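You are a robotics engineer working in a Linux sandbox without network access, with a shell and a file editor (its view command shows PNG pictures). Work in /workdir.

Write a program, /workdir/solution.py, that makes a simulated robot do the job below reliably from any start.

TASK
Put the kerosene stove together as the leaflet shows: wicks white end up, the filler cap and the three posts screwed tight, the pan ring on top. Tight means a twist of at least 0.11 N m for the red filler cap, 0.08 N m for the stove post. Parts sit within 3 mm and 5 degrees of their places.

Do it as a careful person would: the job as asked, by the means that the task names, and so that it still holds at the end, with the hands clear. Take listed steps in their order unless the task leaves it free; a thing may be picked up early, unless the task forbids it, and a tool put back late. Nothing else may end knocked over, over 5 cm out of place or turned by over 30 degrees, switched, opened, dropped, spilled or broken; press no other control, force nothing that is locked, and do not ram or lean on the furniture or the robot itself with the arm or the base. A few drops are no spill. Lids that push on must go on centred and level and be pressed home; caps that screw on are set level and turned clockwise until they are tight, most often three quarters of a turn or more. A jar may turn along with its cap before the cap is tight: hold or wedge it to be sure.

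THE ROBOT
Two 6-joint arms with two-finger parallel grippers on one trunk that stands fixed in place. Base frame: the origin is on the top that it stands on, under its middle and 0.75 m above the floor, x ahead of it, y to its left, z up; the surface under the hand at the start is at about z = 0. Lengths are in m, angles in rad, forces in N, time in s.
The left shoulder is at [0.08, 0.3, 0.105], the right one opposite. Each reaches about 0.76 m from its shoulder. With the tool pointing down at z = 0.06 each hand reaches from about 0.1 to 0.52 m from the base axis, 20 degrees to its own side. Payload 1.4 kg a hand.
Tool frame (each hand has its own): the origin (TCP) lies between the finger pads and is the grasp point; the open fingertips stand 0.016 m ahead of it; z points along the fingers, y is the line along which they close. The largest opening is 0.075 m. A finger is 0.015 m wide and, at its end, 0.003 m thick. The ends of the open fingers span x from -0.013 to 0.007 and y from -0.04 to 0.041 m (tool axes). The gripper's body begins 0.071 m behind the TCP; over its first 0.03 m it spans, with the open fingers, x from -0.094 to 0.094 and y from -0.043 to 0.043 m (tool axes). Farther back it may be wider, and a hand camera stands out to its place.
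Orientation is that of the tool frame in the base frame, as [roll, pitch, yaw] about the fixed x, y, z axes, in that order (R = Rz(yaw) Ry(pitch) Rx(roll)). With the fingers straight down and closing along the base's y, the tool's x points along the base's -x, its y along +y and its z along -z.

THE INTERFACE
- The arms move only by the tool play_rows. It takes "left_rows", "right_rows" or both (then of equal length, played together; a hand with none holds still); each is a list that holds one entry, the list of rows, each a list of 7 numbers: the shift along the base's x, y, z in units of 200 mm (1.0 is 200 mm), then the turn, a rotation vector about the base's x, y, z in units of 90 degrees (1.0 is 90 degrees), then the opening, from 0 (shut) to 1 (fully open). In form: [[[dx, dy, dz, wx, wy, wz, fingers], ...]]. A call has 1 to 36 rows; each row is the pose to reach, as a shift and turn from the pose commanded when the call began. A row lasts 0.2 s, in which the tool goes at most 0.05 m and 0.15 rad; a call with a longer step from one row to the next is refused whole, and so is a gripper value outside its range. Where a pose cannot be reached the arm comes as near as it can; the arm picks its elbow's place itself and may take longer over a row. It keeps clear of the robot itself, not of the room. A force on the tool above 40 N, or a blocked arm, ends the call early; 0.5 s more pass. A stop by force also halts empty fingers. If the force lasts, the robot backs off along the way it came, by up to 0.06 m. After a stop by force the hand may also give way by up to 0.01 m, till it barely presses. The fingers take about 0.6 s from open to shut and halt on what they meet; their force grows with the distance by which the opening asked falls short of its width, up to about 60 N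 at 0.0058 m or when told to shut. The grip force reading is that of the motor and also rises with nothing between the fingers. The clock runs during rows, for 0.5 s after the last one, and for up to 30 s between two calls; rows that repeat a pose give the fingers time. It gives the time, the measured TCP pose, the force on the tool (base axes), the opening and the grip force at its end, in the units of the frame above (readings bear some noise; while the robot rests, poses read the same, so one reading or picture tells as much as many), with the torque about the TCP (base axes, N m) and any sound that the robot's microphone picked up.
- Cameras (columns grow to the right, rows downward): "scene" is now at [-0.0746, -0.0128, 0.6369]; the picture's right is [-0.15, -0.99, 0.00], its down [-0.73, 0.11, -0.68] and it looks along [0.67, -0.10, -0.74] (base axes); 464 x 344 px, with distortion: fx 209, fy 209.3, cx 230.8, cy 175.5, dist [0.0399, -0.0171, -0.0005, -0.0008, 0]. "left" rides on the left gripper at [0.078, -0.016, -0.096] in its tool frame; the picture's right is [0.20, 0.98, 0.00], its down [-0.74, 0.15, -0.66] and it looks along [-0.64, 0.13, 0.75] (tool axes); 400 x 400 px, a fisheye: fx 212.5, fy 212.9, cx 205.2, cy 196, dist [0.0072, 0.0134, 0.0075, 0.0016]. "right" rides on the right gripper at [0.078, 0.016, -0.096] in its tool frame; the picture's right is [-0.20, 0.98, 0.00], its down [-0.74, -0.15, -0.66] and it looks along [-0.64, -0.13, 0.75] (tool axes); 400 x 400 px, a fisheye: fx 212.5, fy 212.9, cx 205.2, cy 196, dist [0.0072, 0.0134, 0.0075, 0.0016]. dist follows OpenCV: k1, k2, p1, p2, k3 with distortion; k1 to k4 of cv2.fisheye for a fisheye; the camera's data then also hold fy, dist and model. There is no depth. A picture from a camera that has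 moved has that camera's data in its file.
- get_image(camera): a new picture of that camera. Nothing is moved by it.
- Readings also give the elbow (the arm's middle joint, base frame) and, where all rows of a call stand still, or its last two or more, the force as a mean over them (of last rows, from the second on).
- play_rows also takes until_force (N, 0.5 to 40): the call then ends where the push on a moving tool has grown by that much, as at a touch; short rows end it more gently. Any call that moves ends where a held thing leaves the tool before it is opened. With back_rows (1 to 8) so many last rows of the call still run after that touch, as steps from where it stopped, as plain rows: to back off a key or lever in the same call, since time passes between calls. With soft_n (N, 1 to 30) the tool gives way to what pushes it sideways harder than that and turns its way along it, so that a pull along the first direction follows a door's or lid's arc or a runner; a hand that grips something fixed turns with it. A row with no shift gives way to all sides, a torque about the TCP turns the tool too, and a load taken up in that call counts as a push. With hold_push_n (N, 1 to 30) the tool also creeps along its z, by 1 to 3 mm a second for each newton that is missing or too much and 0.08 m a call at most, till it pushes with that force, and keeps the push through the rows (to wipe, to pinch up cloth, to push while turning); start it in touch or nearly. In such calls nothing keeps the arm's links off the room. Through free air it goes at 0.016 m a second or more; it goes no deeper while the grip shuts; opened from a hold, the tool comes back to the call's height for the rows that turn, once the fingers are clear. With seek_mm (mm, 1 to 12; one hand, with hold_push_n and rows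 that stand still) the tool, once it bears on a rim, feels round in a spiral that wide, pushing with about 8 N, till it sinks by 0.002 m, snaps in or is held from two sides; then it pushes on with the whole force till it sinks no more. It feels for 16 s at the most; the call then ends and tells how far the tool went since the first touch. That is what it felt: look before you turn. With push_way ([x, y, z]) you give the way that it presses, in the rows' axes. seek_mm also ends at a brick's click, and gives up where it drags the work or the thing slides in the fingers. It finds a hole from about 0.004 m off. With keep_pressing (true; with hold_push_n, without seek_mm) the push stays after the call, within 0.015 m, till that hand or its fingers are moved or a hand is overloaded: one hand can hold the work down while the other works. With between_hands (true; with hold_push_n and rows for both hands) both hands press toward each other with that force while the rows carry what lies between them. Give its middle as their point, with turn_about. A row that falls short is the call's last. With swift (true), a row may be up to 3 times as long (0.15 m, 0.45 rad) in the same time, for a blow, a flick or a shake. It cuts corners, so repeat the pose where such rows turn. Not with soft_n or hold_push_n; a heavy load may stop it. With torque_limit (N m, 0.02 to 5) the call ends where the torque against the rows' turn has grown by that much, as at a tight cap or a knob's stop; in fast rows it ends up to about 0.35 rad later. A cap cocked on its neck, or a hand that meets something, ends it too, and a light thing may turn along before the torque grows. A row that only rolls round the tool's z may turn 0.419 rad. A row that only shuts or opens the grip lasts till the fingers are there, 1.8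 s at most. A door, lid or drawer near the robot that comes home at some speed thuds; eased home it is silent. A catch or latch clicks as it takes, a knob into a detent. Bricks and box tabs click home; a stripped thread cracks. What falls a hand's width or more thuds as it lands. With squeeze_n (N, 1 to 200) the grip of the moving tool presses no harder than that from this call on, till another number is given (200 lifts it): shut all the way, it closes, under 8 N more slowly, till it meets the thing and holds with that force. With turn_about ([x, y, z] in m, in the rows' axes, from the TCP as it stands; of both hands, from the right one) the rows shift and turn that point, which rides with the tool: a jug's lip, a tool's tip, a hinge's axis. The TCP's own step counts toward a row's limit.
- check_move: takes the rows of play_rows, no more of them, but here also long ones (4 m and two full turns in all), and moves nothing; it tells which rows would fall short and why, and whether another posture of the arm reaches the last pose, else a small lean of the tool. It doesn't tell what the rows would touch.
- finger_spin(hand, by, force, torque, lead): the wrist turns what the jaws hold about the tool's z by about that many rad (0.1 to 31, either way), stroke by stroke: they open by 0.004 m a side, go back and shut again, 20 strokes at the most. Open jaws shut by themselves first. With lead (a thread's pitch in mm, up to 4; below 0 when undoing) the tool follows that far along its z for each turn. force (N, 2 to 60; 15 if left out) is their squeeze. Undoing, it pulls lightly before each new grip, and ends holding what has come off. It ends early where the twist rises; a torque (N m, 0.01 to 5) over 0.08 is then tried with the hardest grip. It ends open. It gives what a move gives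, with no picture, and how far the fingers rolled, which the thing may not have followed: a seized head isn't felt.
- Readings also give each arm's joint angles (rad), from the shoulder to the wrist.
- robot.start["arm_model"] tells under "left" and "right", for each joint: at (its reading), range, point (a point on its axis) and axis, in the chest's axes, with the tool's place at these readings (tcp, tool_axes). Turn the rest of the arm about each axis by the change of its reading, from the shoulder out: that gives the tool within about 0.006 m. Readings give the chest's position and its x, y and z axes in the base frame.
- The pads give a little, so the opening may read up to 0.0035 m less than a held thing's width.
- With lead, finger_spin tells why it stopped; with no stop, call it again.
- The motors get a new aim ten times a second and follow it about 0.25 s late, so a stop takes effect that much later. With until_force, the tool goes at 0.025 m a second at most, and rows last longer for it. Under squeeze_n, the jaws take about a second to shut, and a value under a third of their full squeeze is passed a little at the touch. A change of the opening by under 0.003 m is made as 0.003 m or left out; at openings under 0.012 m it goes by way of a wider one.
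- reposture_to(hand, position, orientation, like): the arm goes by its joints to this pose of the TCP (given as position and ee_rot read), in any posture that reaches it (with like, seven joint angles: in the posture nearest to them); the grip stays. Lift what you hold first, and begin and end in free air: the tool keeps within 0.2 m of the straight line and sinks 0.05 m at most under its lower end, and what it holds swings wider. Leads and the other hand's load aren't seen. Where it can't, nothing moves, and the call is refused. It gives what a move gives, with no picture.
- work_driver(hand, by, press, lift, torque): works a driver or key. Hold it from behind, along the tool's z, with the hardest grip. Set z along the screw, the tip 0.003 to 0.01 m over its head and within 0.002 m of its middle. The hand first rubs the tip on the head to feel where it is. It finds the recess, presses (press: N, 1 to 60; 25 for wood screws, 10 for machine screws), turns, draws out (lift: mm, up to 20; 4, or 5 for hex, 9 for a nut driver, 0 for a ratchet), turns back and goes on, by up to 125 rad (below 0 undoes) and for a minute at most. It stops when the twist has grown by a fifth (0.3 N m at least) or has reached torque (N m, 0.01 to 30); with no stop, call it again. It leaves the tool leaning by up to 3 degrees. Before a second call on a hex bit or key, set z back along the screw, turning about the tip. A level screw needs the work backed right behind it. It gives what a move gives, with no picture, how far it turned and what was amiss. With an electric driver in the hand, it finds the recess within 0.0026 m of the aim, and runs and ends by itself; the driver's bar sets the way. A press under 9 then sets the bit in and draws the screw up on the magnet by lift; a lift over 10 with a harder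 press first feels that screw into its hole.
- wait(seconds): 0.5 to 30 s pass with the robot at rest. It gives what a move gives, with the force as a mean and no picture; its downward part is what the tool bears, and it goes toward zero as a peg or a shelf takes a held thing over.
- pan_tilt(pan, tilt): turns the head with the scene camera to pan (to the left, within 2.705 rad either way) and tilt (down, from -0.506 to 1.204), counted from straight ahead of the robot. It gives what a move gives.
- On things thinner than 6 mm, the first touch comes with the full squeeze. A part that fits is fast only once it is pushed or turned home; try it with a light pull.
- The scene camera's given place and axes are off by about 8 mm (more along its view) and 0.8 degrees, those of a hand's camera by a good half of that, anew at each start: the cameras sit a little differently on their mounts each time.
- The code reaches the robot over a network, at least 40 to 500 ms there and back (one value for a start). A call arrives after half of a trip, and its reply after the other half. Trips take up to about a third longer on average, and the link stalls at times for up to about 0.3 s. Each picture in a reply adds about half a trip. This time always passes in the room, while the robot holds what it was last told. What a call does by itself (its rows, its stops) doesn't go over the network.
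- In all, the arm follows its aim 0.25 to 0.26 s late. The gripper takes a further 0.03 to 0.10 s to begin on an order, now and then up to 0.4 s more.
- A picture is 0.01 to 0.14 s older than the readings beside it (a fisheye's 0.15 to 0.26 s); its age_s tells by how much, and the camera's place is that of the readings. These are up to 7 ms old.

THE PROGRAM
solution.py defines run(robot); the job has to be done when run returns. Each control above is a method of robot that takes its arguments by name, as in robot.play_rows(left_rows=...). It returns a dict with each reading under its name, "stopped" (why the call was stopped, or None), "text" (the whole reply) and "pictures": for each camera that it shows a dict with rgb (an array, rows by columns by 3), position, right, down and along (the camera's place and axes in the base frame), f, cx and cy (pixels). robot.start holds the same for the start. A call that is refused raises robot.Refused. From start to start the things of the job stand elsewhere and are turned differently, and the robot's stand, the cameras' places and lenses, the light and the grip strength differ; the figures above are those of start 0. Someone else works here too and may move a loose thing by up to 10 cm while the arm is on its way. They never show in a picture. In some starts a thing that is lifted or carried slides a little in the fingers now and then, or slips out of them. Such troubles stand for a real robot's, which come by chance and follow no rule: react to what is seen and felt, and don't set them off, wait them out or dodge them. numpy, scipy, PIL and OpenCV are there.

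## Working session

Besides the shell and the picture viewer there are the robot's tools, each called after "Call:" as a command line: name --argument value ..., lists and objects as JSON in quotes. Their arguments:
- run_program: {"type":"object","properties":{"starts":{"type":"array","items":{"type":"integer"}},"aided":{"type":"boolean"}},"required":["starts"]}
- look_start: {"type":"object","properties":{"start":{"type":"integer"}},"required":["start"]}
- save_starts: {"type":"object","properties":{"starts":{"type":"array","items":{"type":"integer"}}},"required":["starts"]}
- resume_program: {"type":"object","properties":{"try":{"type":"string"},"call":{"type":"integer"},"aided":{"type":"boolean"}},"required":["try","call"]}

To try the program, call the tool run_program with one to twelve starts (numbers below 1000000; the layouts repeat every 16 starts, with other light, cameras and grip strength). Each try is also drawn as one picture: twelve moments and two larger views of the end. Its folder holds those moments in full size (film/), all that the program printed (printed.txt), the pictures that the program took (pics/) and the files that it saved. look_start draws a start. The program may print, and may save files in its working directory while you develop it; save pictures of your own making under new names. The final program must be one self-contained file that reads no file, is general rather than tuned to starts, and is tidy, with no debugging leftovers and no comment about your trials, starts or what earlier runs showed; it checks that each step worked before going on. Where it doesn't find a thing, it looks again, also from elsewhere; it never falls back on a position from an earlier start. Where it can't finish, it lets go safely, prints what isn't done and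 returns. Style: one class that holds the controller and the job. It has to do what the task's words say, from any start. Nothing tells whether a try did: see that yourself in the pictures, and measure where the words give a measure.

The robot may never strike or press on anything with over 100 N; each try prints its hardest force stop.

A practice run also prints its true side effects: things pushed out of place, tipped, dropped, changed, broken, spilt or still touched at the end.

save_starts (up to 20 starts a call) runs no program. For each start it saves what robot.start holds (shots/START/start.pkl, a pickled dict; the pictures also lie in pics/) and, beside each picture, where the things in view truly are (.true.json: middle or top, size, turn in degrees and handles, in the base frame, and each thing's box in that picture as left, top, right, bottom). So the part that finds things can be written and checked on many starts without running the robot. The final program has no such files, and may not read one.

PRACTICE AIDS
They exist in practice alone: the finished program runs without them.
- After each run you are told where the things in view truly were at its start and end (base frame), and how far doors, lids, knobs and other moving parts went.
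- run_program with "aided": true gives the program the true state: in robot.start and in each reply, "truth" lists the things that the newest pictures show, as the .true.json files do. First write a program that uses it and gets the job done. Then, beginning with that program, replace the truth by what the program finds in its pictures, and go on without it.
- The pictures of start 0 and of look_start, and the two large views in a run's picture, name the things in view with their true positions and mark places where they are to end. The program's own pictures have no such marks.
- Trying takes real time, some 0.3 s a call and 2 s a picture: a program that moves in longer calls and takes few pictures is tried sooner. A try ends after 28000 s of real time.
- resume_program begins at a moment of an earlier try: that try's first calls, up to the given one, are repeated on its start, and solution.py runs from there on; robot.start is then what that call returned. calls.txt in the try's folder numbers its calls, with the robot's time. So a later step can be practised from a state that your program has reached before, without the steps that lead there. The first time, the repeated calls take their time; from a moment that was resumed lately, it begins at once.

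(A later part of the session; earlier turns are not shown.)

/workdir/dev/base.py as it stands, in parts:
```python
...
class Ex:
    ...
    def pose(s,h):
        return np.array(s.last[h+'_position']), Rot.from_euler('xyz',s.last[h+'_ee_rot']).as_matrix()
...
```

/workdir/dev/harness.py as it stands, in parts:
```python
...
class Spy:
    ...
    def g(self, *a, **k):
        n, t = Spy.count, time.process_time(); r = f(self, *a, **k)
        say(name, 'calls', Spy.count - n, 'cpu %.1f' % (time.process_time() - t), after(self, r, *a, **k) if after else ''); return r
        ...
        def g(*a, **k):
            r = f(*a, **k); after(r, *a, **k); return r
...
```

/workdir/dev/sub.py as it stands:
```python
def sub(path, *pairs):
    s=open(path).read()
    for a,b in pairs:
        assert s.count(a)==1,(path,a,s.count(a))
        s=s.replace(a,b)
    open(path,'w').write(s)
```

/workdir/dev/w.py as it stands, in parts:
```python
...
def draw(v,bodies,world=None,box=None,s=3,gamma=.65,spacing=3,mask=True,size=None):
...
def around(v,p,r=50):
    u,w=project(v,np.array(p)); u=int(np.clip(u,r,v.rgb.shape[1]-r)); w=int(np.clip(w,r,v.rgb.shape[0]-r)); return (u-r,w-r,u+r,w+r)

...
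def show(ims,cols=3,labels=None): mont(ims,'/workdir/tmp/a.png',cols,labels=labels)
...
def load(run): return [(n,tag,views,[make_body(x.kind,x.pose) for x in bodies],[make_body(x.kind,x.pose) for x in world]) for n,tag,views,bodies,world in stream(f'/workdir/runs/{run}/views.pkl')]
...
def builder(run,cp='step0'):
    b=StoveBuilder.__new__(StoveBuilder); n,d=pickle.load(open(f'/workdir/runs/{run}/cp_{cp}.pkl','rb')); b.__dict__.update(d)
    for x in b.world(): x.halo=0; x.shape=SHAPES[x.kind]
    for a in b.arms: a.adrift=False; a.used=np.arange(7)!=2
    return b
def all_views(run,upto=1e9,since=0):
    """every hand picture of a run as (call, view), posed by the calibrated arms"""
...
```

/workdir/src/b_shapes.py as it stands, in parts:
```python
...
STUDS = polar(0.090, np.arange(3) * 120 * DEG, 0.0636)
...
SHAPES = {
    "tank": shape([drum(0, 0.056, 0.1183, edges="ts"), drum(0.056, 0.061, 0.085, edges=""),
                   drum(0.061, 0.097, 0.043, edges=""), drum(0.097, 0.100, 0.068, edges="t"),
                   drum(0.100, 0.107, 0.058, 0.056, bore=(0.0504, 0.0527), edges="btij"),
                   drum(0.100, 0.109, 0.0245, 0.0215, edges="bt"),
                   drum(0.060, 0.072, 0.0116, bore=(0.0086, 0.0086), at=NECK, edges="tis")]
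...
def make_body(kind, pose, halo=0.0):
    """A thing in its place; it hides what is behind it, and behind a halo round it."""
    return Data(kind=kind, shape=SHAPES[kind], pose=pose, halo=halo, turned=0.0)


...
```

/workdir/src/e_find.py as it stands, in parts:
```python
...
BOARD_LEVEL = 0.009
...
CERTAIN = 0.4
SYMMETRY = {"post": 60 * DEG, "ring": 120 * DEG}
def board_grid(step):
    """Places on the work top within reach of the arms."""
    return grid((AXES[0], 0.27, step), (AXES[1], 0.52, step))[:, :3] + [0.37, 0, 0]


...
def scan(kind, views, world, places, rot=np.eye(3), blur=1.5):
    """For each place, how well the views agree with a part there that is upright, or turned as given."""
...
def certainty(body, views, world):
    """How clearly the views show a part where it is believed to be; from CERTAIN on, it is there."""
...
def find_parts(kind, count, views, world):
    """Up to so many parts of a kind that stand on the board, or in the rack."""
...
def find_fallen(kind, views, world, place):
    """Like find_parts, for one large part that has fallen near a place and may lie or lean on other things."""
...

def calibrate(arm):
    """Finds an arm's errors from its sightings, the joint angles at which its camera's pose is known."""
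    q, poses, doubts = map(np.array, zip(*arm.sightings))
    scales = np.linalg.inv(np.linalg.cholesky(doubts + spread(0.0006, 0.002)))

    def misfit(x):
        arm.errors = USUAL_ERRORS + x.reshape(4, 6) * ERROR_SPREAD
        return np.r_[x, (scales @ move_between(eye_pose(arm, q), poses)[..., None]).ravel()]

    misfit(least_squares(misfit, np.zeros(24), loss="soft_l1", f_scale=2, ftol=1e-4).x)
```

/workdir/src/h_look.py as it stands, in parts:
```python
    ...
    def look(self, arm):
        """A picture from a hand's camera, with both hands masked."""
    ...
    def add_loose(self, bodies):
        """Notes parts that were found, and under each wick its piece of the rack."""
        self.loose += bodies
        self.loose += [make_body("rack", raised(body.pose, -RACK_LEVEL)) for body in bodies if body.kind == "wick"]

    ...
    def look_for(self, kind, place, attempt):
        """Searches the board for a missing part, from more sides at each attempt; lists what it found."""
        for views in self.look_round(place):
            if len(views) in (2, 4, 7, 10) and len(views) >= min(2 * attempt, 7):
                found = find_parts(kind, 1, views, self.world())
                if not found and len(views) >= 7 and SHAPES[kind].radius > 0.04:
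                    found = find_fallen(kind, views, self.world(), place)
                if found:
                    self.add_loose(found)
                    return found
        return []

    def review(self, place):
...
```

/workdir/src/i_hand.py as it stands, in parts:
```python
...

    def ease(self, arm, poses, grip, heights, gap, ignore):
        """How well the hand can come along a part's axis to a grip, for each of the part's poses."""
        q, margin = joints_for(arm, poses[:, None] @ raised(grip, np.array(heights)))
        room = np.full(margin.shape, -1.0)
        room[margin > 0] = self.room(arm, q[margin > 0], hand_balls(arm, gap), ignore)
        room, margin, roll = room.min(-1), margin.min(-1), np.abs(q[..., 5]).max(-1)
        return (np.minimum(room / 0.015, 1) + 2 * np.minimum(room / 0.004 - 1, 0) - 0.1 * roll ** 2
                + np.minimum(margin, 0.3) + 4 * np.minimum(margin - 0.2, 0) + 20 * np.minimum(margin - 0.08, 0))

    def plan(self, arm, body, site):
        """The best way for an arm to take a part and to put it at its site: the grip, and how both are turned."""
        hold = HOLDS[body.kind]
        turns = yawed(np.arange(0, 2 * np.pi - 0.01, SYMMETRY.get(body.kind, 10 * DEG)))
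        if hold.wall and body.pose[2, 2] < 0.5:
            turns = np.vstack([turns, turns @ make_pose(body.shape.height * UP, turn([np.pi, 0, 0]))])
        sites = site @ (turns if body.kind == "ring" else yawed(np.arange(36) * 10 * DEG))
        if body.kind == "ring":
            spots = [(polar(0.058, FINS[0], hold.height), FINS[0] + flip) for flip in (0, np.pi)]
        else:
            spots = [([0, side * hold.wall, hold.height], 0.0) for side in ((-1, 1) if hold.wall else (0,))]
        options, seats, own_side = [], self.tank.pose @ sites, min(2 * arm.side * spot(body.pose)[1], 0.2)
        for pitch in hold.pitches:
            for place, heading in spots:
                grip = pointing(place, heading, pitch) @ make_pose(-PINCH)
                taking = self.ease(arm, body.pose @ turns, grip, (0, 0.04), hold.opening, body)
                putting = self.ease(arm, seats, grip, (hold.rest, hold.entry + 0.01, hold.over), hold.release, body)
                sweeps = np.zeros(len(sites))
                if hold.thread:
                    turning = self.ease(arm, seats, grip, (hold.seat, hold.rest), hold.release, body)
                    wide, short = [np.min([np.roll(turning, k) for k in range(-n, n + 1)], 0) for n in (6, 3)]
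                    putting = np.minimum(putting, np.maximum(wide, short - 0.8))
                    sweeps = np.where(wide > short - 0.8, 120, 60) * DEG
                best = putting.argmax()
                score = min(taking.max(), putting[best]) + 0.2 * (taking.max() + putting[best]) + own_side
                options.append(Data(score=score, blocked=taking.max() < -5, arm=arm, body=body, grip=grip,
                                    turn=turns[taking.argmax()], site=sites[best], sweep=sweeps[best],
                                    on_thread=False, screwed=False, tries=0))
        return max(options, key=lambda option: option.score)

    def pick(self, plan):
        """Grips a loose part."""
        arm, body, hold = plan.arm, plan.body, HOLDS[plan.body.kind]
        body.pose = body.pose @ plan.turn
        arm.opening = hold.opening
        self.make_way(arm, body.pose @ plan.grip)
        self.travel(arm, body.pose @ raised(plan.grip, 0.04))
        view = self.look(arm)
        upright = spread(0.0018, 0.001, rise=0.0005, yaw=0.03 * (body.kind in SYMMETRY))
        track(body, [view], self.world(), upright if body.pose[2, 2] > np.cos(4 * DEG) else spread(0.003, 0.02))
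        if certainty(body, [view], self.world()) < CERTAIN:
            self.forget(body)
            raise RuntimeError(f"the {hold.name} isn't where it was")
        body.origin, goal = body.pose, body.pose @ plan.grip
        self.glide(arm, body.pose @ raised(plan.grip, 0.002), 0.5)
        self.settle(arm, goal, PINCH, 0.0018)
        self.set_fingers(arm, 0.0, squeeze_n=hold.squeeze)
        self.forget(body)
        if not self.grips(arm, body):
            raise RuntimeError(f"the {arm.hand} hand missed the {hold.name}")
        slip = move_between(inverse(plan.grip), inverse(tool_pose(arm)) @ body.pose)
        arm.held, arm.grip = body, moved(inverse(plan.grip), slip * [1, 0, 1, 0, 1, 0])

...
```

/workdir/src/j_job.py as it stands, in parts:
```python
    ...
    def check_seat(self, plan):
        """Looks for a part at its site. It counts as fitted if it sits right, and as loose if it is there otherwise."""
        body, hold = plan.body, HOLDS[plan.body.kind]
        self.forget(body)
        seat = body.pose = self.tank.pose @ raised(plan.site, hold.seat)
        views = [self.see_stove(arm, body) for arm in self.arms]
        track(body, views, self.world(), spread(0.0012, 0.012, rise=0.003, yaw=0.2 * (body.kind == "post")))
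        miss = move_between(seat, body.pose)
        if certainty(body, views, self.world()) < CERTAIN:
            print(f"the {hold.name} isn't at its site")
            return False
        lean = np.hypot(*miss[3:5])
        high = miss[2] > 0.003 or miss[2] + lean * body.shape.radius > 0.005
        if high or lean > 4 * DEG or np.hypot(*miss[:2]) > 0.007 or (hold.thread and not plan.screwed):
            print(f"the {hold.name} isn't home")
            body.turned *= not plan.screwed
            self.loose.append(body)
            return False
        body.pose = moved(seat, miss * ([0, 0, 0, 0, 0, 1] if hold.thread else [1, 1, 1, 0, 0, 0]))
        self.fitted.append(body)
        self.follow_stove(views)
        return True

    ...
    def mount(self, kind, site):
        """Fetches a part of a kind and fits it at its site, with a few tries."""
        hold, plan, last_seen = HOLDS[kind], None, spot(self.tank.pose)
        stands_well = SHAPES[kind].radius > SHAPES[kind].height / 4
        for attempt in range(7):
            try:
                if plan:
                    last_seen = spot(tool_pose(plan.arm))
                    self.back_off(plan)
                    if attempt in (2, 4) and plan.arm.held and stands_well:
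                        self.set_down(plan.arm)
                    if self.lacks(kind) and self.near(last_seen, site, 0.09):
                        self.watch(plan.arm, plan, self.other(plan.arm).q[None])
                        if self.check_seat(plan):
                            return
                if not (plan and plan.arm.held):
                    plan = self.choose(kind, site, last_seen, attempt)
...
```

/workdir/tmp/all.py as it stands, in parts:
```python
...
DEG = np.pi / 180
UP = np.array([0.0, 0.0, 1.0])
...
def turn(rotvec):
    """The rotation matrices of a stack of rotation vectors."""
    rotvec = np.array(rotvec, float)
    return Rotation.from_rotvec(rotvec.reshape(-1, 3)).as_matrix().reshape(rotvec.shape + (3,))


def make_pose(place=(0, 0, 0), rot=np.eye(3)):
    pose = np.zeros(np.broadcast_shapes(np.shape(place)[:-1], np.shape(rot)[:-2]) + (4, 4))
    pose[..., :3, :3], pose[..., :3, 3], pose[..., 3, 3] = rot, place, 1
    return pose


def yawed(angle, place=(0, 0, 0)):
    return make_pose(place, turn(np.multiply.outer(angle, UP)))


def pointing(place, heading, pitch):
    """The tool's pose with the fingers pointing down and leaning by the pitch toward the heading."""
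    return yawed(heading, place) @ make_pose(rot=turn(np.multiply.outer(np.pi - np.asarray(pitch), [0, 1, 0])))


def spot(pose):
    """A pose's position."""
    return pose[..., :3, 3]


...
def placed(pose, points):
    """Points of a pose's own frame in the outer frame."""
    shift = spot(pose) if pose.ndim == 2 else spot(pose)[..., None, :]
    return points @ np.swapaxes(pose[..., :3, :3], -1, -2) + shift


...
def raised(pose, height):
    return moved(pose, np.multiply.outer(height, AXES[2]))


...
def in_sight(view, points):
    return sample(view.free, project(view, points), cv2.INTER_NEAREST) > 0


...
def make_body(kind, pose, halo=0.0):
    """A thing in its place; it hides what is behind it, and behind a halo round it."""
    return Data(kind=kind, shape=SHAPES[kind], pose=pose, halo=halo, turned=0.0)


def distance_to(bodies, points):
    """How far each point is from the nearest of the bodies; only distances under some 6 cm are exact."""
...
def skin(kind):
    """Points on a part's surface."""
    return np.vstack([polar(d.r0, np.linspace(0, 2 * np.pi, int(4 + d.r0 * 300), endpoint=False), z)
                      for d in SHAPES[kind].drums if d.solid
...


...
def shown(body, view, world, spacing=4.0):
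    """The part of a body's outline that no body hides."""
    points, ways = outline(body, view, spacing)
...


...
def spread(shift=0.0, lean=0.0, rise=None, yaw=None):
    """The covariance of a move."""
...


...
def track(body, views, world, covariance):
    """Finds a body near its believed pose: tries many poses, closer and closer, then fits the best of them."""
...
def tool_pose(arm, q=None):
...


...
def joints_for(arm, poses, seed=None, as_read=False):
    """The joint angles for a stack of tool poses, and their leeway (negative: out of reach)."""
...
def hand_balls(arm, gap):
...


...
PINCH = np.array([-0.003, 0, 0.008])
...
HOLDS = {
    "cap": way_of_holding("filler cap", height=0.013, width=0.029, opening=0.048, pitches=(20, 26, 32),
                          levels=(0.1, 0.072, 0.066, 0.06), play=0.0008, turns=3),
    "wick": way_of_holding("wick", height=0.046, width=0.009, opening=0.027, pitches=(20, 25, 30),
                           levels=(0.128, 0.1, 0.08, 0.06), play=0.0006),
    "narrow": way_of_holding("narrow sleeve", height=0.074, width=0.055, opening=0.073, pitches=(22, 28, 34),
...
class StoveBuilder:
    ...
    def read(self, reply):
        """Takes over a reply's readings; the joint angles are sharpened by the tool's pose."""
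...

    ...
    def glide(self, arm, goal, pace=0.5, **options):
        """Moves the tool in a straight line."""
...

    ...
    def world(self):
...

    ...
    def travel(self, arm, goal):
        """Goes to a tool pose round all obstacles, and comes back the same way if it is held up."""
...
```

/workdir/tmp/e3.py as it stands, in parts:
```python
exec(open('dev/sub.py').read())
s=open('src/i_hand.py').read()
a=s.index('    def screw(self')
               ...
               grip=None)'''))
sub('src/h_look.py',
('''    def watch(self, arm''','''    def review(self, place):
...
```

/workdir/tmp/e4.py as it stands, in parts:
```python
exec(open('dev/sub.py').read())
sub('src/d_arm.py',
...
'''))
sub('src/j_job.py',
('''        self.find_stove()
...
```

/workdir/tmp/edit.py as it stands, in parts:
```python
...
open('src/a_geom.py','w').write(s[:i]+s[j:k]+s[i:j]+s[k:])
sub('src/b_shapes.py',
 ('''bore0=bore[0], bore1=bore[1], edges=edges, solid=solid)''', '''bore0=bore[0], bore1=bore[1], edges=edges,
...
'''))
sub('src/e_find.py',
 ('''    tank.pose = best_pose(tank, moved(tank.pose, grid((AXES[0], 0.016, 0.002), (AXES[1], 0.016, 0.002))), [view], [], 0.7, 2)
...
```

```bash
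cd /workdir && n=$(grep -n "won't go on" runs/029_start133/log.txt | head -1 | cut -d: -f1); sed -n "$((n-44)),$((n+22))p" runs/029_start133/log.txt | grep -v "settle" | sed "s/calls [0-9]* cpu [0-9.]* //; s/array//g" | tr -s ' ' | cut -c1-200
```

```text
[327] travel ('left', ([0.8, 2.1, 0.1]), 't', 793.7)
[329] glide ('left', True, ([ 3.2, 2.1, -7. , 0.4, 0.5, 0.1]))
[332] set_fingers ('left', 'gap', 0.0142, 31.7)
[332] picked cert 0.71 [168.4 77.7 0. 0. -0. -57. ] gap 0.0142 
[333] lift ('left', 0.045, 'z', 0.181)
[334] travel ('right', ([ 1.3, -1.7, 3. ]), 't', 810.9)
[336] travel ('left', ([ 2. , 1. , -5.9]), 't', 815.9)
[338] glide ('left', True, ([ 0.2, 1.8, -5. , 1.1, 0.7, -0.1]))
[340] find_held ('reg 307/385 179/236 202/286 274/383', [(108, 136), (138, 143)], 'at', ([ 89.3, 5.2, 82.9, 0.9, 0.9, -40.3]), 'pinch', ([ 0.7, -1.1, 124.2]), '', '')
[344] find_held ('reg 182/257 268/383', [(82, 100), (139, 148)], 'at', ([ 88.5, -2.5, 84.9, -0.7, 0.9, -39.4]), 'pinch', ([ 0.8, -1.1, 123.7]), '', '')
[349] find_held ('reg 181/251 268/384', [(91, 112), (139, 145)], 'at', ([ 89.9, -1.2, 87. , -0.6, 0.7, -38.8]), 'pinch', ([ 1.1, -1.1, 123.4]), '', '')
[354] glide ('left', True, ([-0.7, 0.5, 11.1, -1. , -0.7, -0. ]))
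[356] find_held ('reg 201/279 262/368', [(74, 98), (138, 147)], 'at', ([ 90.5, 0.6, 77. , -0.6, -0.7, -39.2]), 'pinch', ([ 1. , -1. , 123.4]), '', '')
[357] glide ('left', True, ([-0.2, 1.5, 2.6, 0.1, -0.1, 0.1]))
[359] find_held ('reg 195/264 271/383', [(112, 136), (145, 148)], 'at', ([ 90.1, 3. , 89.4, -0. , 0.1, -39.5]), 'pinch', ([ 1. , -1.1, 124. ]), '', '')
[367] find_held ('reg 175/247 271/383', [(93, 110), (140, 146)], 'at', ([ 90. , -2.3, 89.6, -1.1, -0. , -38.8]), 'pinch', ([ 1. , -1.1, 123.5]), '', '')
[370] find_held ('reg 182/262 286/383', [(97, 122), (134, 145)], 'at', ([ 89.5, -1. , 88.6, -0.5, 0.1, -40.2]), 'pinch', ([ 1.4, -1. , 123.1]), '', '')
[373] glide ('left', True, ([-1.1, 1.2, 10.6, -0.8, -0.8, -0.3]))
[375] find_held ('reg 202/291 257/368', [(91, 103), (137, 143)], 'at', ([ 90.8, 2.5, 76.6, -0.6, -0.9, -38.8]), 'pinch', ([ 0.7, -1.1, 123.7]), '', '')
[376] glide ('left', True, ([ 0.4, 2.9, 1.3, 0. , -0. , 0.3]))
[378] find_held ('reg 178/261 280/383', [(109, 139), (138, 147)], 'at', ([ 91.7, 2.8, 88.7, 0.2, 0.1, -39.7]), 'pinch', ([ 0.6, -1.1, 123.7]), '', '')
[386] find_held ('reg 170/247 275/382', [(77, 95), (139, 149)], 'at', ([ 88.1, -5.6, 86.3, -1.9, 0.5, -38.6]), 'pinch', ([ 1.2, -1.1, 123.2]), '', '')
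[394] find_held ('reg 191/253 265/376', [(76, 103), (135, 146)], 'at', ([ 89.7, -2.4, 83.9, -0.9, 1. , -38.9]), 'pinch', ([ 1.1, -1.2, 122.8]), '', '')
[398] glide ('left', True, ([-0.7, 0.9, 11. , -1.3, -0.6, 0.1]))
[400] find_held ('reg 198/279 257/367', [(76, 101), (137, 145)], 'at', ([ 90.1, 2.2, 77. , -0.6, -0.2, -38.1]), 'pinch', ([ 1.2, -0.9, 123.2]), '', '')
[401] glide ('left', True, ([ 0.4, 0.9, 0.2, 0. , 0.1, -0.2]))
[403] find_held ('reg 184/269 269/383', [(106, 136), (139, 146)], 'at', ([ 91.1, 3.8, 86.7, -0.1, 0.1, -38.8]), 'pinch', ([ 0.4, -1.1, 123.9]), '', '')
[412] find_held ('reg 175/248 270/383', [(88, 107), (140, 146)], 'at', ([ 90.1, -2.2, 87.6, -1.7, -0.2, -38.1]), 'pinch', ([ 1. , -1.1, 123.3]), '', '')
[415] find_held ('reg 176/261 277/382', [(111, 128), (135, 146)], 'at', ([ 91. , 2. , 87.2, -0.8, -0.3, -38.6]), 'pinch', ([ 0.9, -1.1, 123.5]), '', '')
[418] glide ('left', True, ([-0.5, 0.4, 10.1, -1. , -0.7, -0.2]))
[420] find_held ('reg 193/282 256/368', [(92, 123), (133, 143)], 'at', ([ 91.6, 2.5, 76.1, -0.4, -0.5, -39.4]), 'pinch', ([ 1.2, -0.9, 124.2]), '', '')
[420] PRINT the post won't go on
[421] lift ('left', 0.029, 'z', 0.243)
[422] travel ('left', ([ 0.3, -0.7, 2.4]), 't', 950.1)
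[423] travel ('right', ([-0.1, -0.5, 0.7]), 't', 954.6)
[428] find_stove (([321.9, 5.7, 9. , 0. , 0. , 0. ]), 'reg 244/304 180/226 244/304 181/226')
[429] travel ('right', ([ 2.6, -1.3, -0.5]), 't', 962.9)
[431] travel ('left', ([ 1.7, 1.3, -1. ]), 't', 968.6)
[433] glide ('left', True, ([ 3.3, 0.9, -6.4, 0.7, 0.6, 0.1]))
[435] find_held ('reg 289/370 165/219 189/263 270/375', [(101, 119), (140, 145)], 'at', ([ 89.3, 2.7, 80.7, 0.2, 1. , -39.9]), 'pinch', ([ 1.2, -1. , 123.6]), '', '')
[442] find_held ('reg 172/246 277/378', [(77, 93), (137, 144)], 'at', ([ 88.3, -2.9, 83.1, -1.3, 0.7, -38.9]), 'pinch', ([ 1.2, -1. , 123.4]), '', '')
[446] find_held ('reg 179/258 280/380', [(83, 103), (136, 145)], 'at', ([ 88.6, -2.1, 83.4, -0.7, 0.7, -40.1]), 'pinch', ([ 1.3, -1.1, 123. ]), '', '')
[449] glide ('left', True, ([-0.7, 0.9, 10.4, -1.1, -0.7, -0.2]))
[451] find_held ('reg 207/282 274/371', [(84, 98), (135, 145)], 'at', ([ 90.2, 2.2, 76.2, -0.7, -1. , -38.7]), 'pinch', ([ 0.9, -1.1, 124.1]), '', '')
[452] glide ('left', True, ([ 1. , 2.5, 1.2, 0.1, -0.4, 0.2]))
[454] find_held ('reg 171/248 285/387', [(117, 144), (131, 148)], 'at', ([ 93.9, 1.3, 88.9, 0.3, -0.4, -40. ]), 'pinch', ([ 1.3, -1. , 123.6]), '', '')
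[459] find_held ('reg 158/240 282/386', [(85, 100), (142, 148)], 'at', ([ 89.4, -4.1, 86.9, -1.4, 0.4, -38.8]), 'pinch', ([ 1.3, -1. , 123.2]), '', '')
[463] find_held ('reg 162/245 280/387', [(90, 113), (137, 145)], 'at', ([ 90.7, -2.1, 87.1, -0.8, 0.4, -39. ]), 'pinch', ([ 1.5, -1. , 123. ]), '', '')
```

```bash
cd /workdir && grep -h -A1 "isn't at its site" runs/02[679]_*/log.txt | grep SEAT | grep -v wick | sed 's/reg.*cert//' | cut -c1-40 | tr '\n' ';'; cat > dev/g65.py <<'EOF'
exec(open('/workdir/dev/w.py').read())
run=sys.argv[1]; b,st,V=all_views(run,int(sys.argv[3]),int(sys.argv[2]))
print([(n,v.arm.hand) for n,v in V]); V=V[-8:]
show([draw(v,[],size=330) for n,v in V],4,[f'{n} {v.arm.hand}' for n,v in V])
print(b.arms[0].limits)
EOF
grep -n "look_for" runs/029_start136/log.txt | cut -c1-150; python3 dev/g65.py 029_start136 466 515
```

```text
[630] SEAT post  0.01 [ 0.9 -1.9  0.1  0;[470] SEAT post  0.05 [-0.  -9.8  7.3  0;[88] SEAT cap  0.02 [-0.9 -0.4 -1.1  0. ;[96] SEAT cap  0.01 [-0.4  0.2 -2.6  0. ;[212] SEAT cap  0.02 [-0.3  0.2 -3.   0.;352:[469] look_for calls 4 cpu 1.1 [('post', array([ 240.6, -207.9,    0. ,   -0. ,    0. ,    3.1]))]
366:[488] look_for calls 8 cpu 2.4 [('post', array([156.2,  81.4,  -0. ,   0. ,   0. , -14.1]))]
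384:[514] look_for calls 15 cpu 3.7 [('post', array([269.1, 530.4,  -0. ,  -0. ,  -0. ,  -0.5]))]
401:[539] look_for calls 14 cpu 3.4 [('post', array([ 55.8, 582.6,  -0. ,  -0. ,  -0. ,  -0.1]))]
417:[563] look_for calls 14 cpu 3.4 [('post', array([241.9, 582.5,  -0. ,  -0. ,  -0. , -28.2]))]
433:[587] look_for calls 14 cpu 3.5 [('post', array([ 55.6, 583.6,  -0. ,  -0. ,  -0. ,   2.4]))]
[(467, 'right'), (469, 'left'), (471, 'right'), (477, 'left'), (478, 'right'), (479, 'left'), (480, 'right'), (482, 'right'), (484, 'right'), (486, 'right'), (488, 'right'), (490, 'left'), (496, 'left'), (497, 'right'), (498, 'left'), (499, 'right'), (501, 'left'), (503, 'left'), (505, 'right'), (507, 'left'), (510, 'right'), (512, 'left'), (514, 'left')]
[[-2.5831 -1.5359  0.0349 -1.5359  0.0349 -2.0595]
 [ 3.0194  2.0595  3.0543  1.5359  3.1067  2.0595]]
```

View /workdir/tmp/a.png

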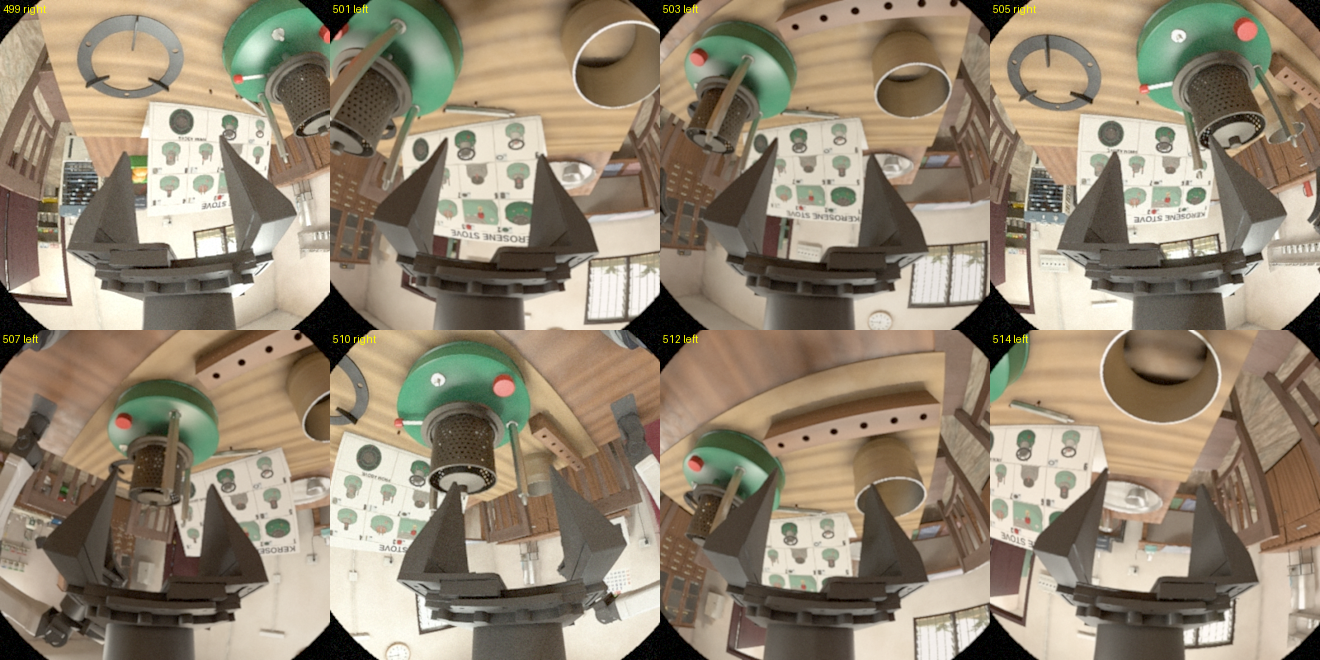

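```bash
cd /workdir && grep -h "stove post middle" -o /dev/null; cat > dev/g66.py <<'EOF'
# g66.py RUN SINCE UPTO STEP X Y: search for a lying post
exec(open('/workdir/dev/w.py').read())
cv2.setNumThreads(1)
run=sys.argv[1]; b,st,V=all_views(run,int(sys.argv[3]),int(sys.argv[2])); V=[v for n,v in V]
c=builder(run,'step'+sys.argv[4]); place=placed(c.tank.pose,np.array([float(sys.argv[5]),float(sys.argv[6]),0]))
c.loose=[x for x in c.loose if not(x.kind=='post' and np.hypot(*(spot(x.pose)-place)[:2])<.02)]; W=c.world()
pickle.dump(([Data(**{k:x for k,x in vars(v).items() if k!='arm'}) for v in V],[(x.kind,x.pose) for x in W],place),open(f'/workdir/tmp/ly_{run}.pkl','wb')); print(run,len(V),[x.kind for x in c.loose if x.kind!='rack'])
EOF
grep "look_for\|checkpoint step1" runs/027_start117/log.txt runs/026_start101/log.txt runs/015_start44/log.txt | cut -c1-110; grep -h "stove post" runs/027_start117/*.txt | head -2 | cut -c1-100; ls runs/027_start117 | head -30 | tr '\n' ' '
```

```text
runs/027_start117/log.txt:[92] checkpoint step1
runs/027_start117/log.txt:[295] look_for calls 4 cpu 0.8 [('wide', array([ -52.6, -349.8,   -0. ,   -0. ,   -0
runs/027_start117/log.txt:[340] checkpoint step10
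runs/027_start117/log.txt:[416] checkpoint step11
runs/027_start117/log.txt:[478] look_for calls 8 cpu 1.9 [('post', array([168. , -79.8,   0. ,   0. ,  -0. ,  
runs/027_start117/log.txt:[500] look_for calls 14 cpu 3.0 [('post', array([168.4, -79.9,   0. ,   0. ,  -0. , 
runs/027_start117/log.txt:[554] checkpoint step12
runs/027_start117/log.txt:[565] look_for calls 4 cpu 0.9 [('post', array([282.6, 502.4,  -0. ,  -0. ,  -0. ,  
runs/027_start117/log.txt:[581] look_for calls 8 cpu 1.7 [('post', array([ 261.4, -206.9,   -0. ,    0. ,   -0
runs/027_start117/log.txt:[606] look_for calls 14 cpu 3.4 [('post', array([282.9, 500. ,  -0. ,   0. ,   0. , 
runs/027_start117/log.txt:[641] look_for calls 27 cpu 11.1 []
runs/027_start117/log.txt:[658] look_for calls 14 cpu 3.2 [('post', array([ 32. , 519.7,   0. ,   0. ,   0. , 
runs/027_start117/log.txt:[679] look_for calls 14 cpu 3.4 [('post', array([ 266. , -208.4,   -0. ,    0. ,   -
runs/026_start101/log.txt:[93] checkpoint step1
runs/026_start101/log.txt:[316] checkpoint step10
runs/026_start101/log.txt:[370] checkpoint step11
runs/026_start101/log.txt:[424] checkpoint step12
runs/026_start101/log.txt:[639] look_for calls 9 cpu 1.8 [('post', array([249.2, 504. ,  -0. ,  -0. ,  -0. ,  
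runs/026_start101/log.txt:[667] look_for calls 20 cpu 8.1 [('post', array([ 232.4, -150.1,    0. ,    0. ,   -
runs/026_start101/log.txt:[689] look_for calls 14 cpu 3.0 [('post', array([ 321.3, -532.5,    0. ,    0. ,   -
runs/026_start101/log.txt:[711] look_for calls 14 cpu 3.1 [('post', array([ 286.2, -536.9,    0. ,    0. ,   -
runs/026_start101/log.txt:[732] look_for calls 14 cpu 2.8 [('post', array([ 338.9, -521.4,   -0. ,    0. ,   -
runs/015_start44/log.txt:[102] checkpoint step1
runs/015_start44/log.txt:[362] checkpoint step10
runs/015_start44/log.txt:[443] checkpoint step11
runs/015_start44/log.txt:[522] checkpoint step12
calls.txt cp_step0.pkl cp_step1.pkl cp_step10.pkl cp_step11.pkl cp_step12.pkl cp_step2.pkl cp_step3.pkl cp_step4.pkl cp_step5.pkl cp_step6.pkl cp_step7.pkl cp_step8.pkl cp_step9.pkl film film.png log.pkl log.txt pics printed.txt solution.py views.pkl 
```

```bash
cd /workdir && (python3 dev/g66.py 029_start136 501 514 12 .167 .002; python3 dev/g66.py 027_start117 593 606 12 9 9 ) & (python3 dev/g66.py 026_start101 650 667 12 .169 -.003); wait; cat > dev/g67.py <<'EOF'
exec(open('/workdir/dev/w.py').read())
cv2.setNumThreads(1); ims=[]
def lying(views,world,place,step,count,blur):
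    spots,guesses=board_grid(step)+(BOARD_LEVEL+.0075)*UP,[]
    spots=spots[(np.linalg.norm((spots-place)[:,:2],axis=1)<.3)&(distance_to(world,spots)>.005)]
    for rot in (yawed(np.arange(count)*np.pi/count)@make_pose(rot=turn([np.pi/2,0,0])))[:,:3,:3]:
        feet=spots-.072*rot[:,2]; score=scan('post',views,world,feet,rot,blur)
        guesses.append((score.max(),make_body('post',make_pose(feet[score.argmax()],rot))))
    return sorted(guesses,key=lambda g:-g[0])
for run in sys.argv[1:]:
    V,W,place=pickle.load(open(f'/workdir/tmp/ly_{run}.pkl','rb')); W=[make_body(*x) for x in W]
    if abs(place[0])>2: place=np.array([.27,.08,0])
    t=time.time(); G=lying(V,W,place,.006,36,2.0); print(run,len(V),'t',round(time.time()-t))
    B=[]
    for s,b in G[:8]:
        for flip in (np.eye(4),make_pose(.145*UP,turn([0,np.pi,0]))):
            x=make_body('post',b.pose@flip); track(x,[Data(**vars(v)) for v in V],W,spread(.005,0.0,rise=.001,yaw=.04)); B.append((certainty(x,V,W),s,x))
    B.sort(key=lambda g:-g[0])
    for c,s,x in B[:6]: print('  cert %.2f scan %.2f'%(c,s),placed(x.pose,.076*UP).round(3),'dir',round(np.arctan2(x.pose[1,2],x.pose[0,2])/DEG))
    x=B[0][2]; vs=sorted(V,key=lambda v:-in_sight(v,shown(x,v,W)[0]).sum())[:4]
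    ims+=[draw(v,[x],W+[x],around(v,placed(x.pose,.076*UP),70),size=330) for v in vs]
show(ims,4)
EOF
OMP_NUM_THREADS=1 python3 dev/g67.py 029_start136 027_start117 026_start101
```

```text
029_start136 7 ['ring', 'shield']
026_start101 9 ['ring', 'shield']
027_start117 7 ['ring', 'shield', 'post']
029_start136 7 t 31
  cert 0.63 scan 2.13 [0.501 0.025 0.017] dir 68
  cert 0.62 scan 2.22 [0.502 0.025 0.017] dir 68
  cert 0.62 scan 2.02 [0.502 0.025 0.016] dir 69
  cert 0.61 scan 2.27 [0.501 0.021 0.016] dir -112
  cert 0.60 scan 2.13 [0.501 0.021 0.016] dir -112
  cert 0.60 scan 1.94 [0.5   0.022 0.017] dir -110
027_start117 7 t 20
  cert 0.54 scan 1.34 [0.559 0.032 0.015] dir 91
  cert 0.54 scan 1.56 [0.557 0.011 0.017] dir -89
  cert 0.54 scan 1.57 [0.556 0.01  0.017] dir -89
  cert 0.54 scan 1.46 [0.557 0.012 0.016] dir -89
  cert 0.53 scan 1.56 [0.557 0.024 0.017] dir 91
  cert 0.53 scan 1.46 [0.557 0.025 0.016] dir 91
026_start101 9 t 30
  cert 0.53 scan 1.54 [ 0.551 -0.007  0.019] dir 89
  cert 0.53 scan 1.69 [ 0.553 -0.008  0.017] dir 89
  cert 0.51 scan 1.63 [0.552 0.009 0.018] dir 89
  cert 0.50 scan 1.59 [0.554 0.044 0.016] dir 90
  cert 0.49 scan 1.69 [ 0.553 -0.012  0.016] dir -91
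  cert 0.49 scan 1.54 [ 0.553 -0.005  0.017] dir -91
```

View /workdir/tmp/a.png

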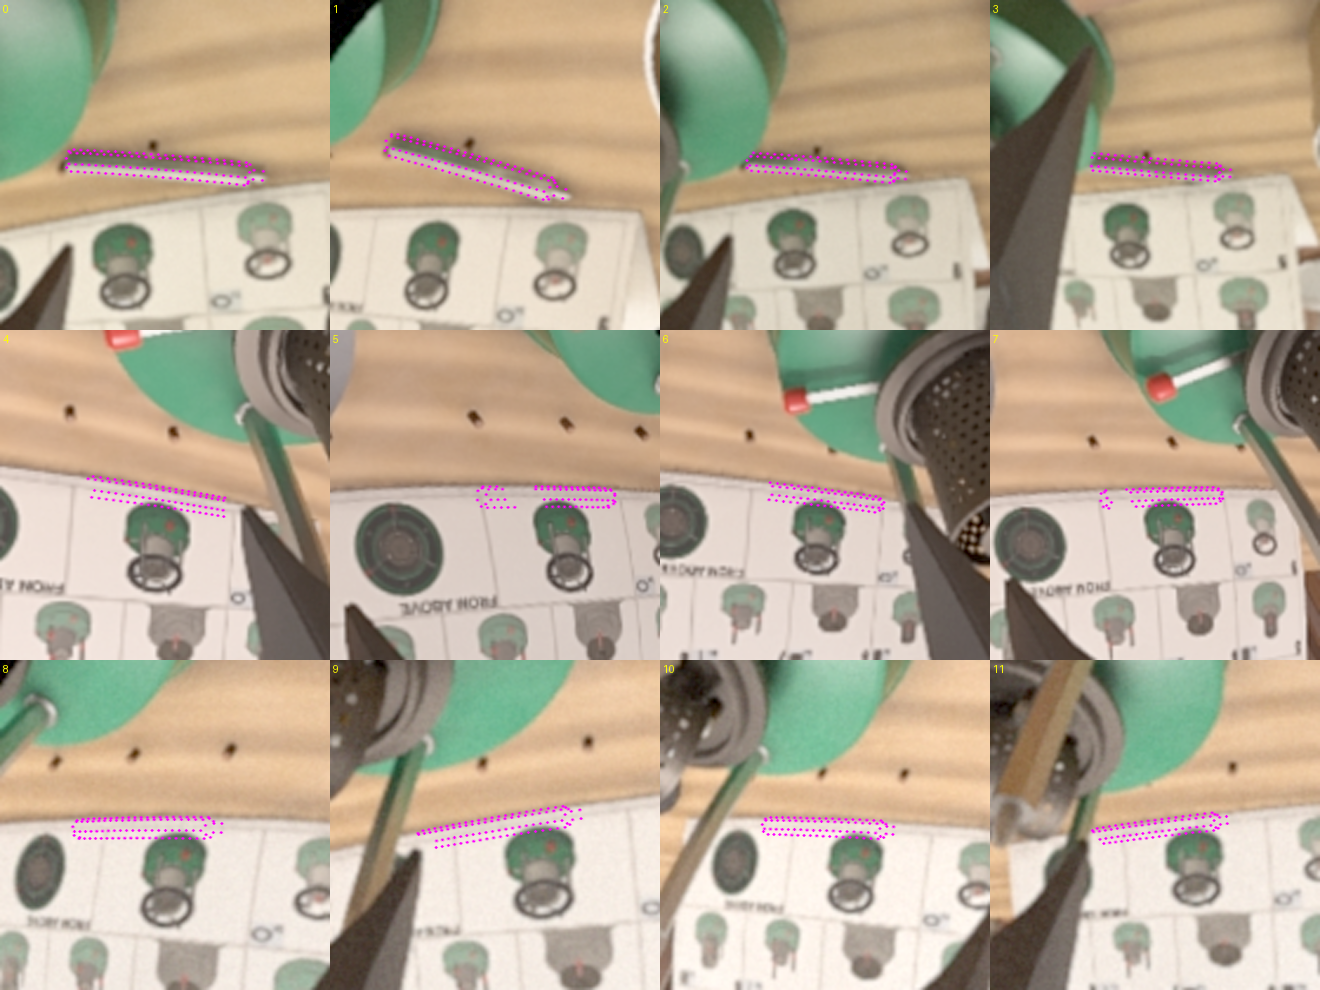

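```bash
cd /workdir && cat > dev/g68.py <<'EOF'
exec(open('/workdir/dev/w.py').read())
b=builder('029_start133','step12'); b.loose=[x for x in b.loose if x.kind!='post']
def best(body,pitches,rolls):
    out=(-99,)
    for arm in b.arms:
        for p in pitches:
            for r in rolls:
                grip=pointing([0,0,.124],-np.pi/2+r*DEG,p*DEG)@make_pose(-PINCH)
                poses=raised(raised(body.pose@grip,.002),np.array([0,.04])); q,m=joints_for(arm,poses)
                if m.min()<0: continue
                room=b.room(arm,q,hand_balls(arm,.034),body).min(); s=min(m.min(),.2)+10*min(room-.004,0)
                if s>out[0]: out=(s,arm.hand[0],p,r,round(m.min(),2),round(room*1000))
    return out
T=spot(b.tank.pose); print(T)
for oy in (-.08,0,.08):
    for name,P,R in (('p50 r0',(42,50),(0,)),('p50 r30',(42,50),(-30,-15,0,15,30)),('p65 r30',(42,50,58,66),(-30,-15,0,15,30)),('p90 r30',(50,66,78,90),(-30,-15,0,15,30))):
        row=[]
        for d in range(0,360,30):
            body=make_body('post',yawed((d+90)*DEG,T+[.167,oy,.0075])@make_pose(rot=turn([np.pi/2,0,0])))
            if distance_to([b.tank],placed(body.pose,skin('post'))).min()<0 or placed(body.pose,.15*UP)[0]>.56: row.append('   --   '); continue
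            o=best(body,P,R); row.append('%s%2d%+3d%s '%(o[1],o[2],o[3],'!' if o[0]>.08 else '?') if o[0]>0 else '   no   ')
        print(oy,name.ljust(8),*row)
body=make_body('post',yawed((68+90)*DEG,[.501+.005-.076*np.cos(68*DEG),.025-.076*np.sin(68*DEG),.0165])@make_pose(rot=turn([np.pi/2,0,0])))
for P,R in (((42,50),(0,)),((42,50),(-15,15)),((42,50),(-30,30)),((58,66),(0,)),((58,66),(-15,15)),((58,66),(-30,30))): print(P,R,best(body,P,R))
EOF
python3 dev/g68.py
```

```text
[0.3243 0.0059 0.009 ]
-0.08 p50 r0      --       --       --    l50 +0!     --       --       --       no       no    r50 +0!     --       --   
-0.08 p50 r30     --       --       --    l50-30!     --       --       --    l42+30!     no    r42+30!     --       --   
-0.08 p65 r30     --       --       --    l50-30!     --       --       --    l42+30!     no    r66+15!     --       --   
-0.08 p90 r30     --       --       --    l50-30!     --       --       --    l66+15?     no    r78+15!     --       --   
0 p50 r0      --       --       --    l42 +0!     no       --       --       --       no    r50 +0!     --       --   
0 p50 r30     --       --       --    l42 +0!     no       --       --       --       no    r50 +0!     --       --   
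0 p65 r30     --       --       --    l42 +0!     no       --       --       --       no    r58 +0!     --       --   
0 p90 r30     --       --       --    l50 +0!     no       --       --       --       no    r66 +0!     --       --   
0.08 p50 r0      --       --       --    l50 +0!     no       no       --       --       --    r50 +0!     --       --   
0.08 p50 r30     --       --       --    l50 +0!     no       no       --       --       --    r50-15!     --       --   
0.08 p65 r30     --       --       --    l66 +0!     no       no       --       --       --    r50-15!     --       --   
0.08 p90 r30     --       --       --    l90 +0!     no    r90-15?     --       --       --    r50-15!     --       --   
(42, 50) (0,) (-99,)
(42, 50) (-15, 15) (0.2, 'l', 42, -15, 0.34, 6)
(42, 50) (-30, 30) (0.2, 'l', 50, -30, 0.68, 9)
(58, 66) (0,) (-99,)
(58, 66) (-15, 15) (0.2, 'l', 58, -15, 0.51, 15)
(58, 66) (-30, 30) (0.2, 'l', 58, -30, 0.61, 12)
```

```bash
cd /workdir && grep -n "def raised" -A4 src/a_geom.py && python3 - <<'EOF'
exec(open('dev/sub.py').read())
sub('src/e_find.py',
("""def calibrate(arm):
""","""def find_toppled(kind, views, world, place):
    \"\"\"Like find_parts, for a post that lies on the board near a place; a line that runs on past its ends isn't one.\"\"\"
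    def clearness(body):
        beyond = [make_body(kind, body.pose @ make_pose(shift * UP)) for shift in (-length, length)]
        return certainty(body, views, world) - max(certainty(other, views, world) for other in beyond)

    length, guesses = SHAPES[kind].height, []
    middles = board_grid(0.006) + (BOARD_LEVEL + SHAPES[kind].radius) * UP
    middles = middles[(np.linalg.norm((middles - place)[:, :2], axis=1) < 0.27) & (distance_to(world, middles) > 0.005)]
    for rot in turn(np.outer(np.arange(0, np.pi, 5 * DEG), UP)) @ turn([np.pi / 2, 0, 0]):
        feet = middles - length / 2 * rot[:, 2]
        score = scan(kind, views, world, feet, rot, 2.0)
        guesses.append((score.max(), make_pose(feet[score.argmax()], rot)))
    bodies = [make_body(kind, pose @ flip) for _, pose in sorted(guesses, key=lambda guess: -guess[0])[:8]
              for flip in (np.eye(4), make_pose(length * UP, turn([0, np.pi, 0])))]
    for body in bodies:
        track(body, views, world, spread(0.005, rise=0.001, yaw=0.04))
    best = max(bodies, key=lambda body: (clearness(body) > CERTAIN, certainty(body, views, world)))
    return [best] if clearness(best) > CERTAIN else []


def calibrate(arm):
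"""))
sub('src/h_look.py',
("""                found = find_parts(kind, 1, views, self.world())
                if not found and len(views) >= 7 and SHAPES[kind].radius > 0.04:
                    found = find_fallen(kind, views, self.world(), place)
                if found:
                    self.add_loose(found)
                    return found
        return []
""","""                standing = find_parts(kind, 1, views, self.world())
                found = [body for body in standing if certainty(body, views, self.world()) > 1.2 * CERTAIN]
                if not found and len(views) >= 7:
                    search = find_toppled if kind == "post" else find_fallen if SHAPES[kind].radius > 0.04 else None
                    found = search and search(kind, views, self.world(), place) or standing
                if found:
                    self.add_loose(found)
                    return found
        return []
"""))
sub('src/i_hand.py',
("""    def ease(self, arm, poses, grip, heights, gap, ignore):
        \"\"\"How well the hand can come along a part's axis to a grip, for each of the part's poses.\"\"\"
        q, margin = joints_for(arm, poses[:, None] @ raised(grip, np.array(heights)))
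""","""    def ease(self, arm, poses, grip, heights, gap, ignore, way=UP):
        \"\"\"How well the hand can come along a part's axis, or another way, to a grip, for each of the part's poses.\"\"\"
        q, margin = joints_for(arm, poses[:, None] @ make_pose(np.outer(heights, way)) @ grip)
"""),
("""        hold = HOLDS[body.kind]
        turns = yawed(np.arange(0, 2 * np.pi - 0.01, SYMMETRY.get(body.kind, 10 * DEG)))
        if hold.wall and body.pose[2, 2] < 0.5:
""","""        hold, lying, way = HOLDS[body.kind], body.pose[2, 2] < 0.5, UP
        turns = yawed(np.arange(0, 2 * np.pi - 0.01, SYMMETRY.get(body.kind, 10 * DEG)))
        if hold.wall and lying:
"""),
("""        else:
            spots = [([0, side""","""        elif body.kind == "post" and lying:
            turns, way = turns[:1], body.pose[2, :3]
            spots = [(hold.height * UP + 0.002 * way, heading * DEG) for heading in (-110, -100, -90, -80, -70)]
        else:
            spots = [([0, side"""),
("grip, (0, 0.04), hold.opening, body)","grip, (0, 0.04), hold.opening, body, way)"),
("arm=arm, body=body, grip=grip,\n","arm=arm, body=body, grip=grip, way=way,\n"),
("""        self.travel(arm, body.pose @ raised(plan.grip, 0.04))
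        view = self.look(arm)
        upright = spread(0.0018, 0.001, rise=0.0005, yaw=0.03 * (body.kind in SYMMETRY))
        track(body, [view], self.world(), upright if body.pose[2, 2] > np.cos(4 * DEG) else spread(0.003, 0.02))
""","""        self.travel(arm, body.pose @ make_pose(0.04 * plan.way) @ plan.grip)
        view = self.look(arm)
        level = body.pose[2, :3] @ plan.way > np.cos(4 * DEG)
        on_board = spread(0.0018, 0.001, rise=0.0005, yaw=0.03 * (body.kind in SYMMETRY))
        track(body, [view], self.world(), on_board if level else spread(0.003, 0.02))
"""),
("self.glide(arm, body.pose @ raised(plan.grip, 0.002), 0.5)","self.glide(arm, body.pose @ make_pose(0.002 * plan.way) @ plan.grip, 0.5)"))
sub('src/b_shapes.py',("halo=halo, turned=0.0)","halo=halo, turned=0.0, origin=None)"))
sub('src/j_job.py',
("""                    last_seen = spot(tool_pose(plan.arm))
""","""                    if attempt == 1 or plan.body.origin is not None:
                        last_seen = spot(tool_pose(plan.arm))
"""),
("if certainty(body, views, self.world()) < CERTAIN:\n            print","if certainty(body, views, self.world()) < 0.85 * CERTAIN:\n            print"))
EOF
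awk 'length>120' src/*.py; cat > dev/g69.py <<'EOF'
exec(open('/workdir/dev/w.py').read())
cv2.setNumThreads(1)
for run in sys.argv[1:]:
    V,W,place=pickle.load(open(f'/workdir/tmp/ly_{run}.pkl','rb')); W=[make_body(*x) for x in W]
    if abs(place[0])>2: place=np.array([.27,.08,0])
    for n in (2,4,7): print(run,n,'standing',[(spot(x.pose).round(3),certainty(x,V[:n],W).round(2)) for x in find_parts('post',1,V[:n],W)])
    t=time.time(); F=find_toppled('post',V,W,place); print(run,[(placed(x.pose,.076*UP).round(3),np.arctan2(x.pose[1,2],x.pose[0,2])/DEG,certainty(x,V,W)) for x in F],round(time.time()-t))
    if F:
        b=builder(run,'step12'); b.loose=[x for x in b.loose if x.kind!='post']+F
        for arm in b.arms:
            P=b.plan(arm,F[0],make_pose(STUDS[2]*[1,1,0])); print(arm.hand,round(P.score,2),P.blocked,'pitch',np.arccos(-P.grip[2,2])/DEG,'sweep',P.sweep/DEG,(F[0].pose@P.grip)[:3].round(2).tolist())
EOF
(OMP_NUM_THREADS=1 python3 dev/g69.py 029_start136 > tmp/o1 & OMP_NUM_THREADS=1 python3 dev/g69.py 027_start117 026_start101 > tmp/o2; wait); cat tmp/o1 tmp/o2; cat dev/steps.py
```

```text
78:def raised(pose, height):
79-    return moved(pose, np.multiply.outer(height, AXES[2]))
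80-
81-
82-def move_between(start, end):
029_start136 2 standing [(array([ 0.449, -0.12 ,  0.009]), 0.48)]
029_start136 4 standing [(array([0.599, 0.478, 0.009]), 0.44)]
029_start136 7 standing [(array([0.595, 0.468, 0.009]), 0.37)]
029_start136 [(array([0.501, 0.025, 0.017]), 68.01422228110025, 0.6272559973076414)] 42
left 0.65 False pitch 50.00000000000001 sweep 59.99999999999999 [[-0.39, -0.91, -0.12, 0.52], [-0.67, 0.37, -0.65, 0.07], [0.63, -0.17, -0.75, 0.03]]
right -715.1 True pitch 35.00000000000002 sweep 59.99999999999999 [[-0.47, -0.87, -0.12, 0.52], [-0.43, 0.35, -0.83, 0.07], [0.77, -0.34, -0.54, 0.03]]
027_start117 2 standing [(array([ 0.636, -0.519,  0.009]), 0.42)]
027_start117 4 standing [(array([0.598, 0.508, 0.009]), 0.58)]
027_start117 7 standing [(array([0.598, 0.508, 0.009]), 0.58)]
027_start117 [(array([0.237, 0.234, 0.017]), 89.37907857887647, 0.4432488722221274)] 42
left -19.61 True pitch 50.00000000000001 sweep 59.99999999999999 [[-0.23, -0.94, 0.26, 0.23], [-0.76, 0.01, -0.65, 0.28], [0.6, -0.34, -0.72, 0.03]]
right -715.42 True pitch 50.00000000000001 sweep 119.99999999999999 [[-0.23, -0.94, 0.26, 0.23], [-0.76, 0.01, -0.65, 0.28], [0.6, -0.34, -0.72, 0.03]]
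026_start101 2 standing [(array([0.381, 0.451, 0.009]), 0.42)]
026_start101 4 standing [(array([0.349, 0.523, 0.009]), 0.36)]
026_start101 7 standing [(array([0.35 , 0.522, 0.009]), 0.35)]
026_start101 [] 58
def experiment(robot):
    standard_watches()
    todo = open('/workdir/tmp/todo.txt').read().split('\n'); open('/workdir/tmp/todo.txt', 'w').write('\n'.join(todo[1:]))
    run, step, count = todo[0].split(); say('TODO', todo[0])
    b = restore(robot, f'/workdir/runs/{run}/cp_step{step}.pkl')
    for kind, place in STEPS[int(step):int(step) + int(count)]: b.mount(kind, make_pose(place * [1, 1, 0]))
```

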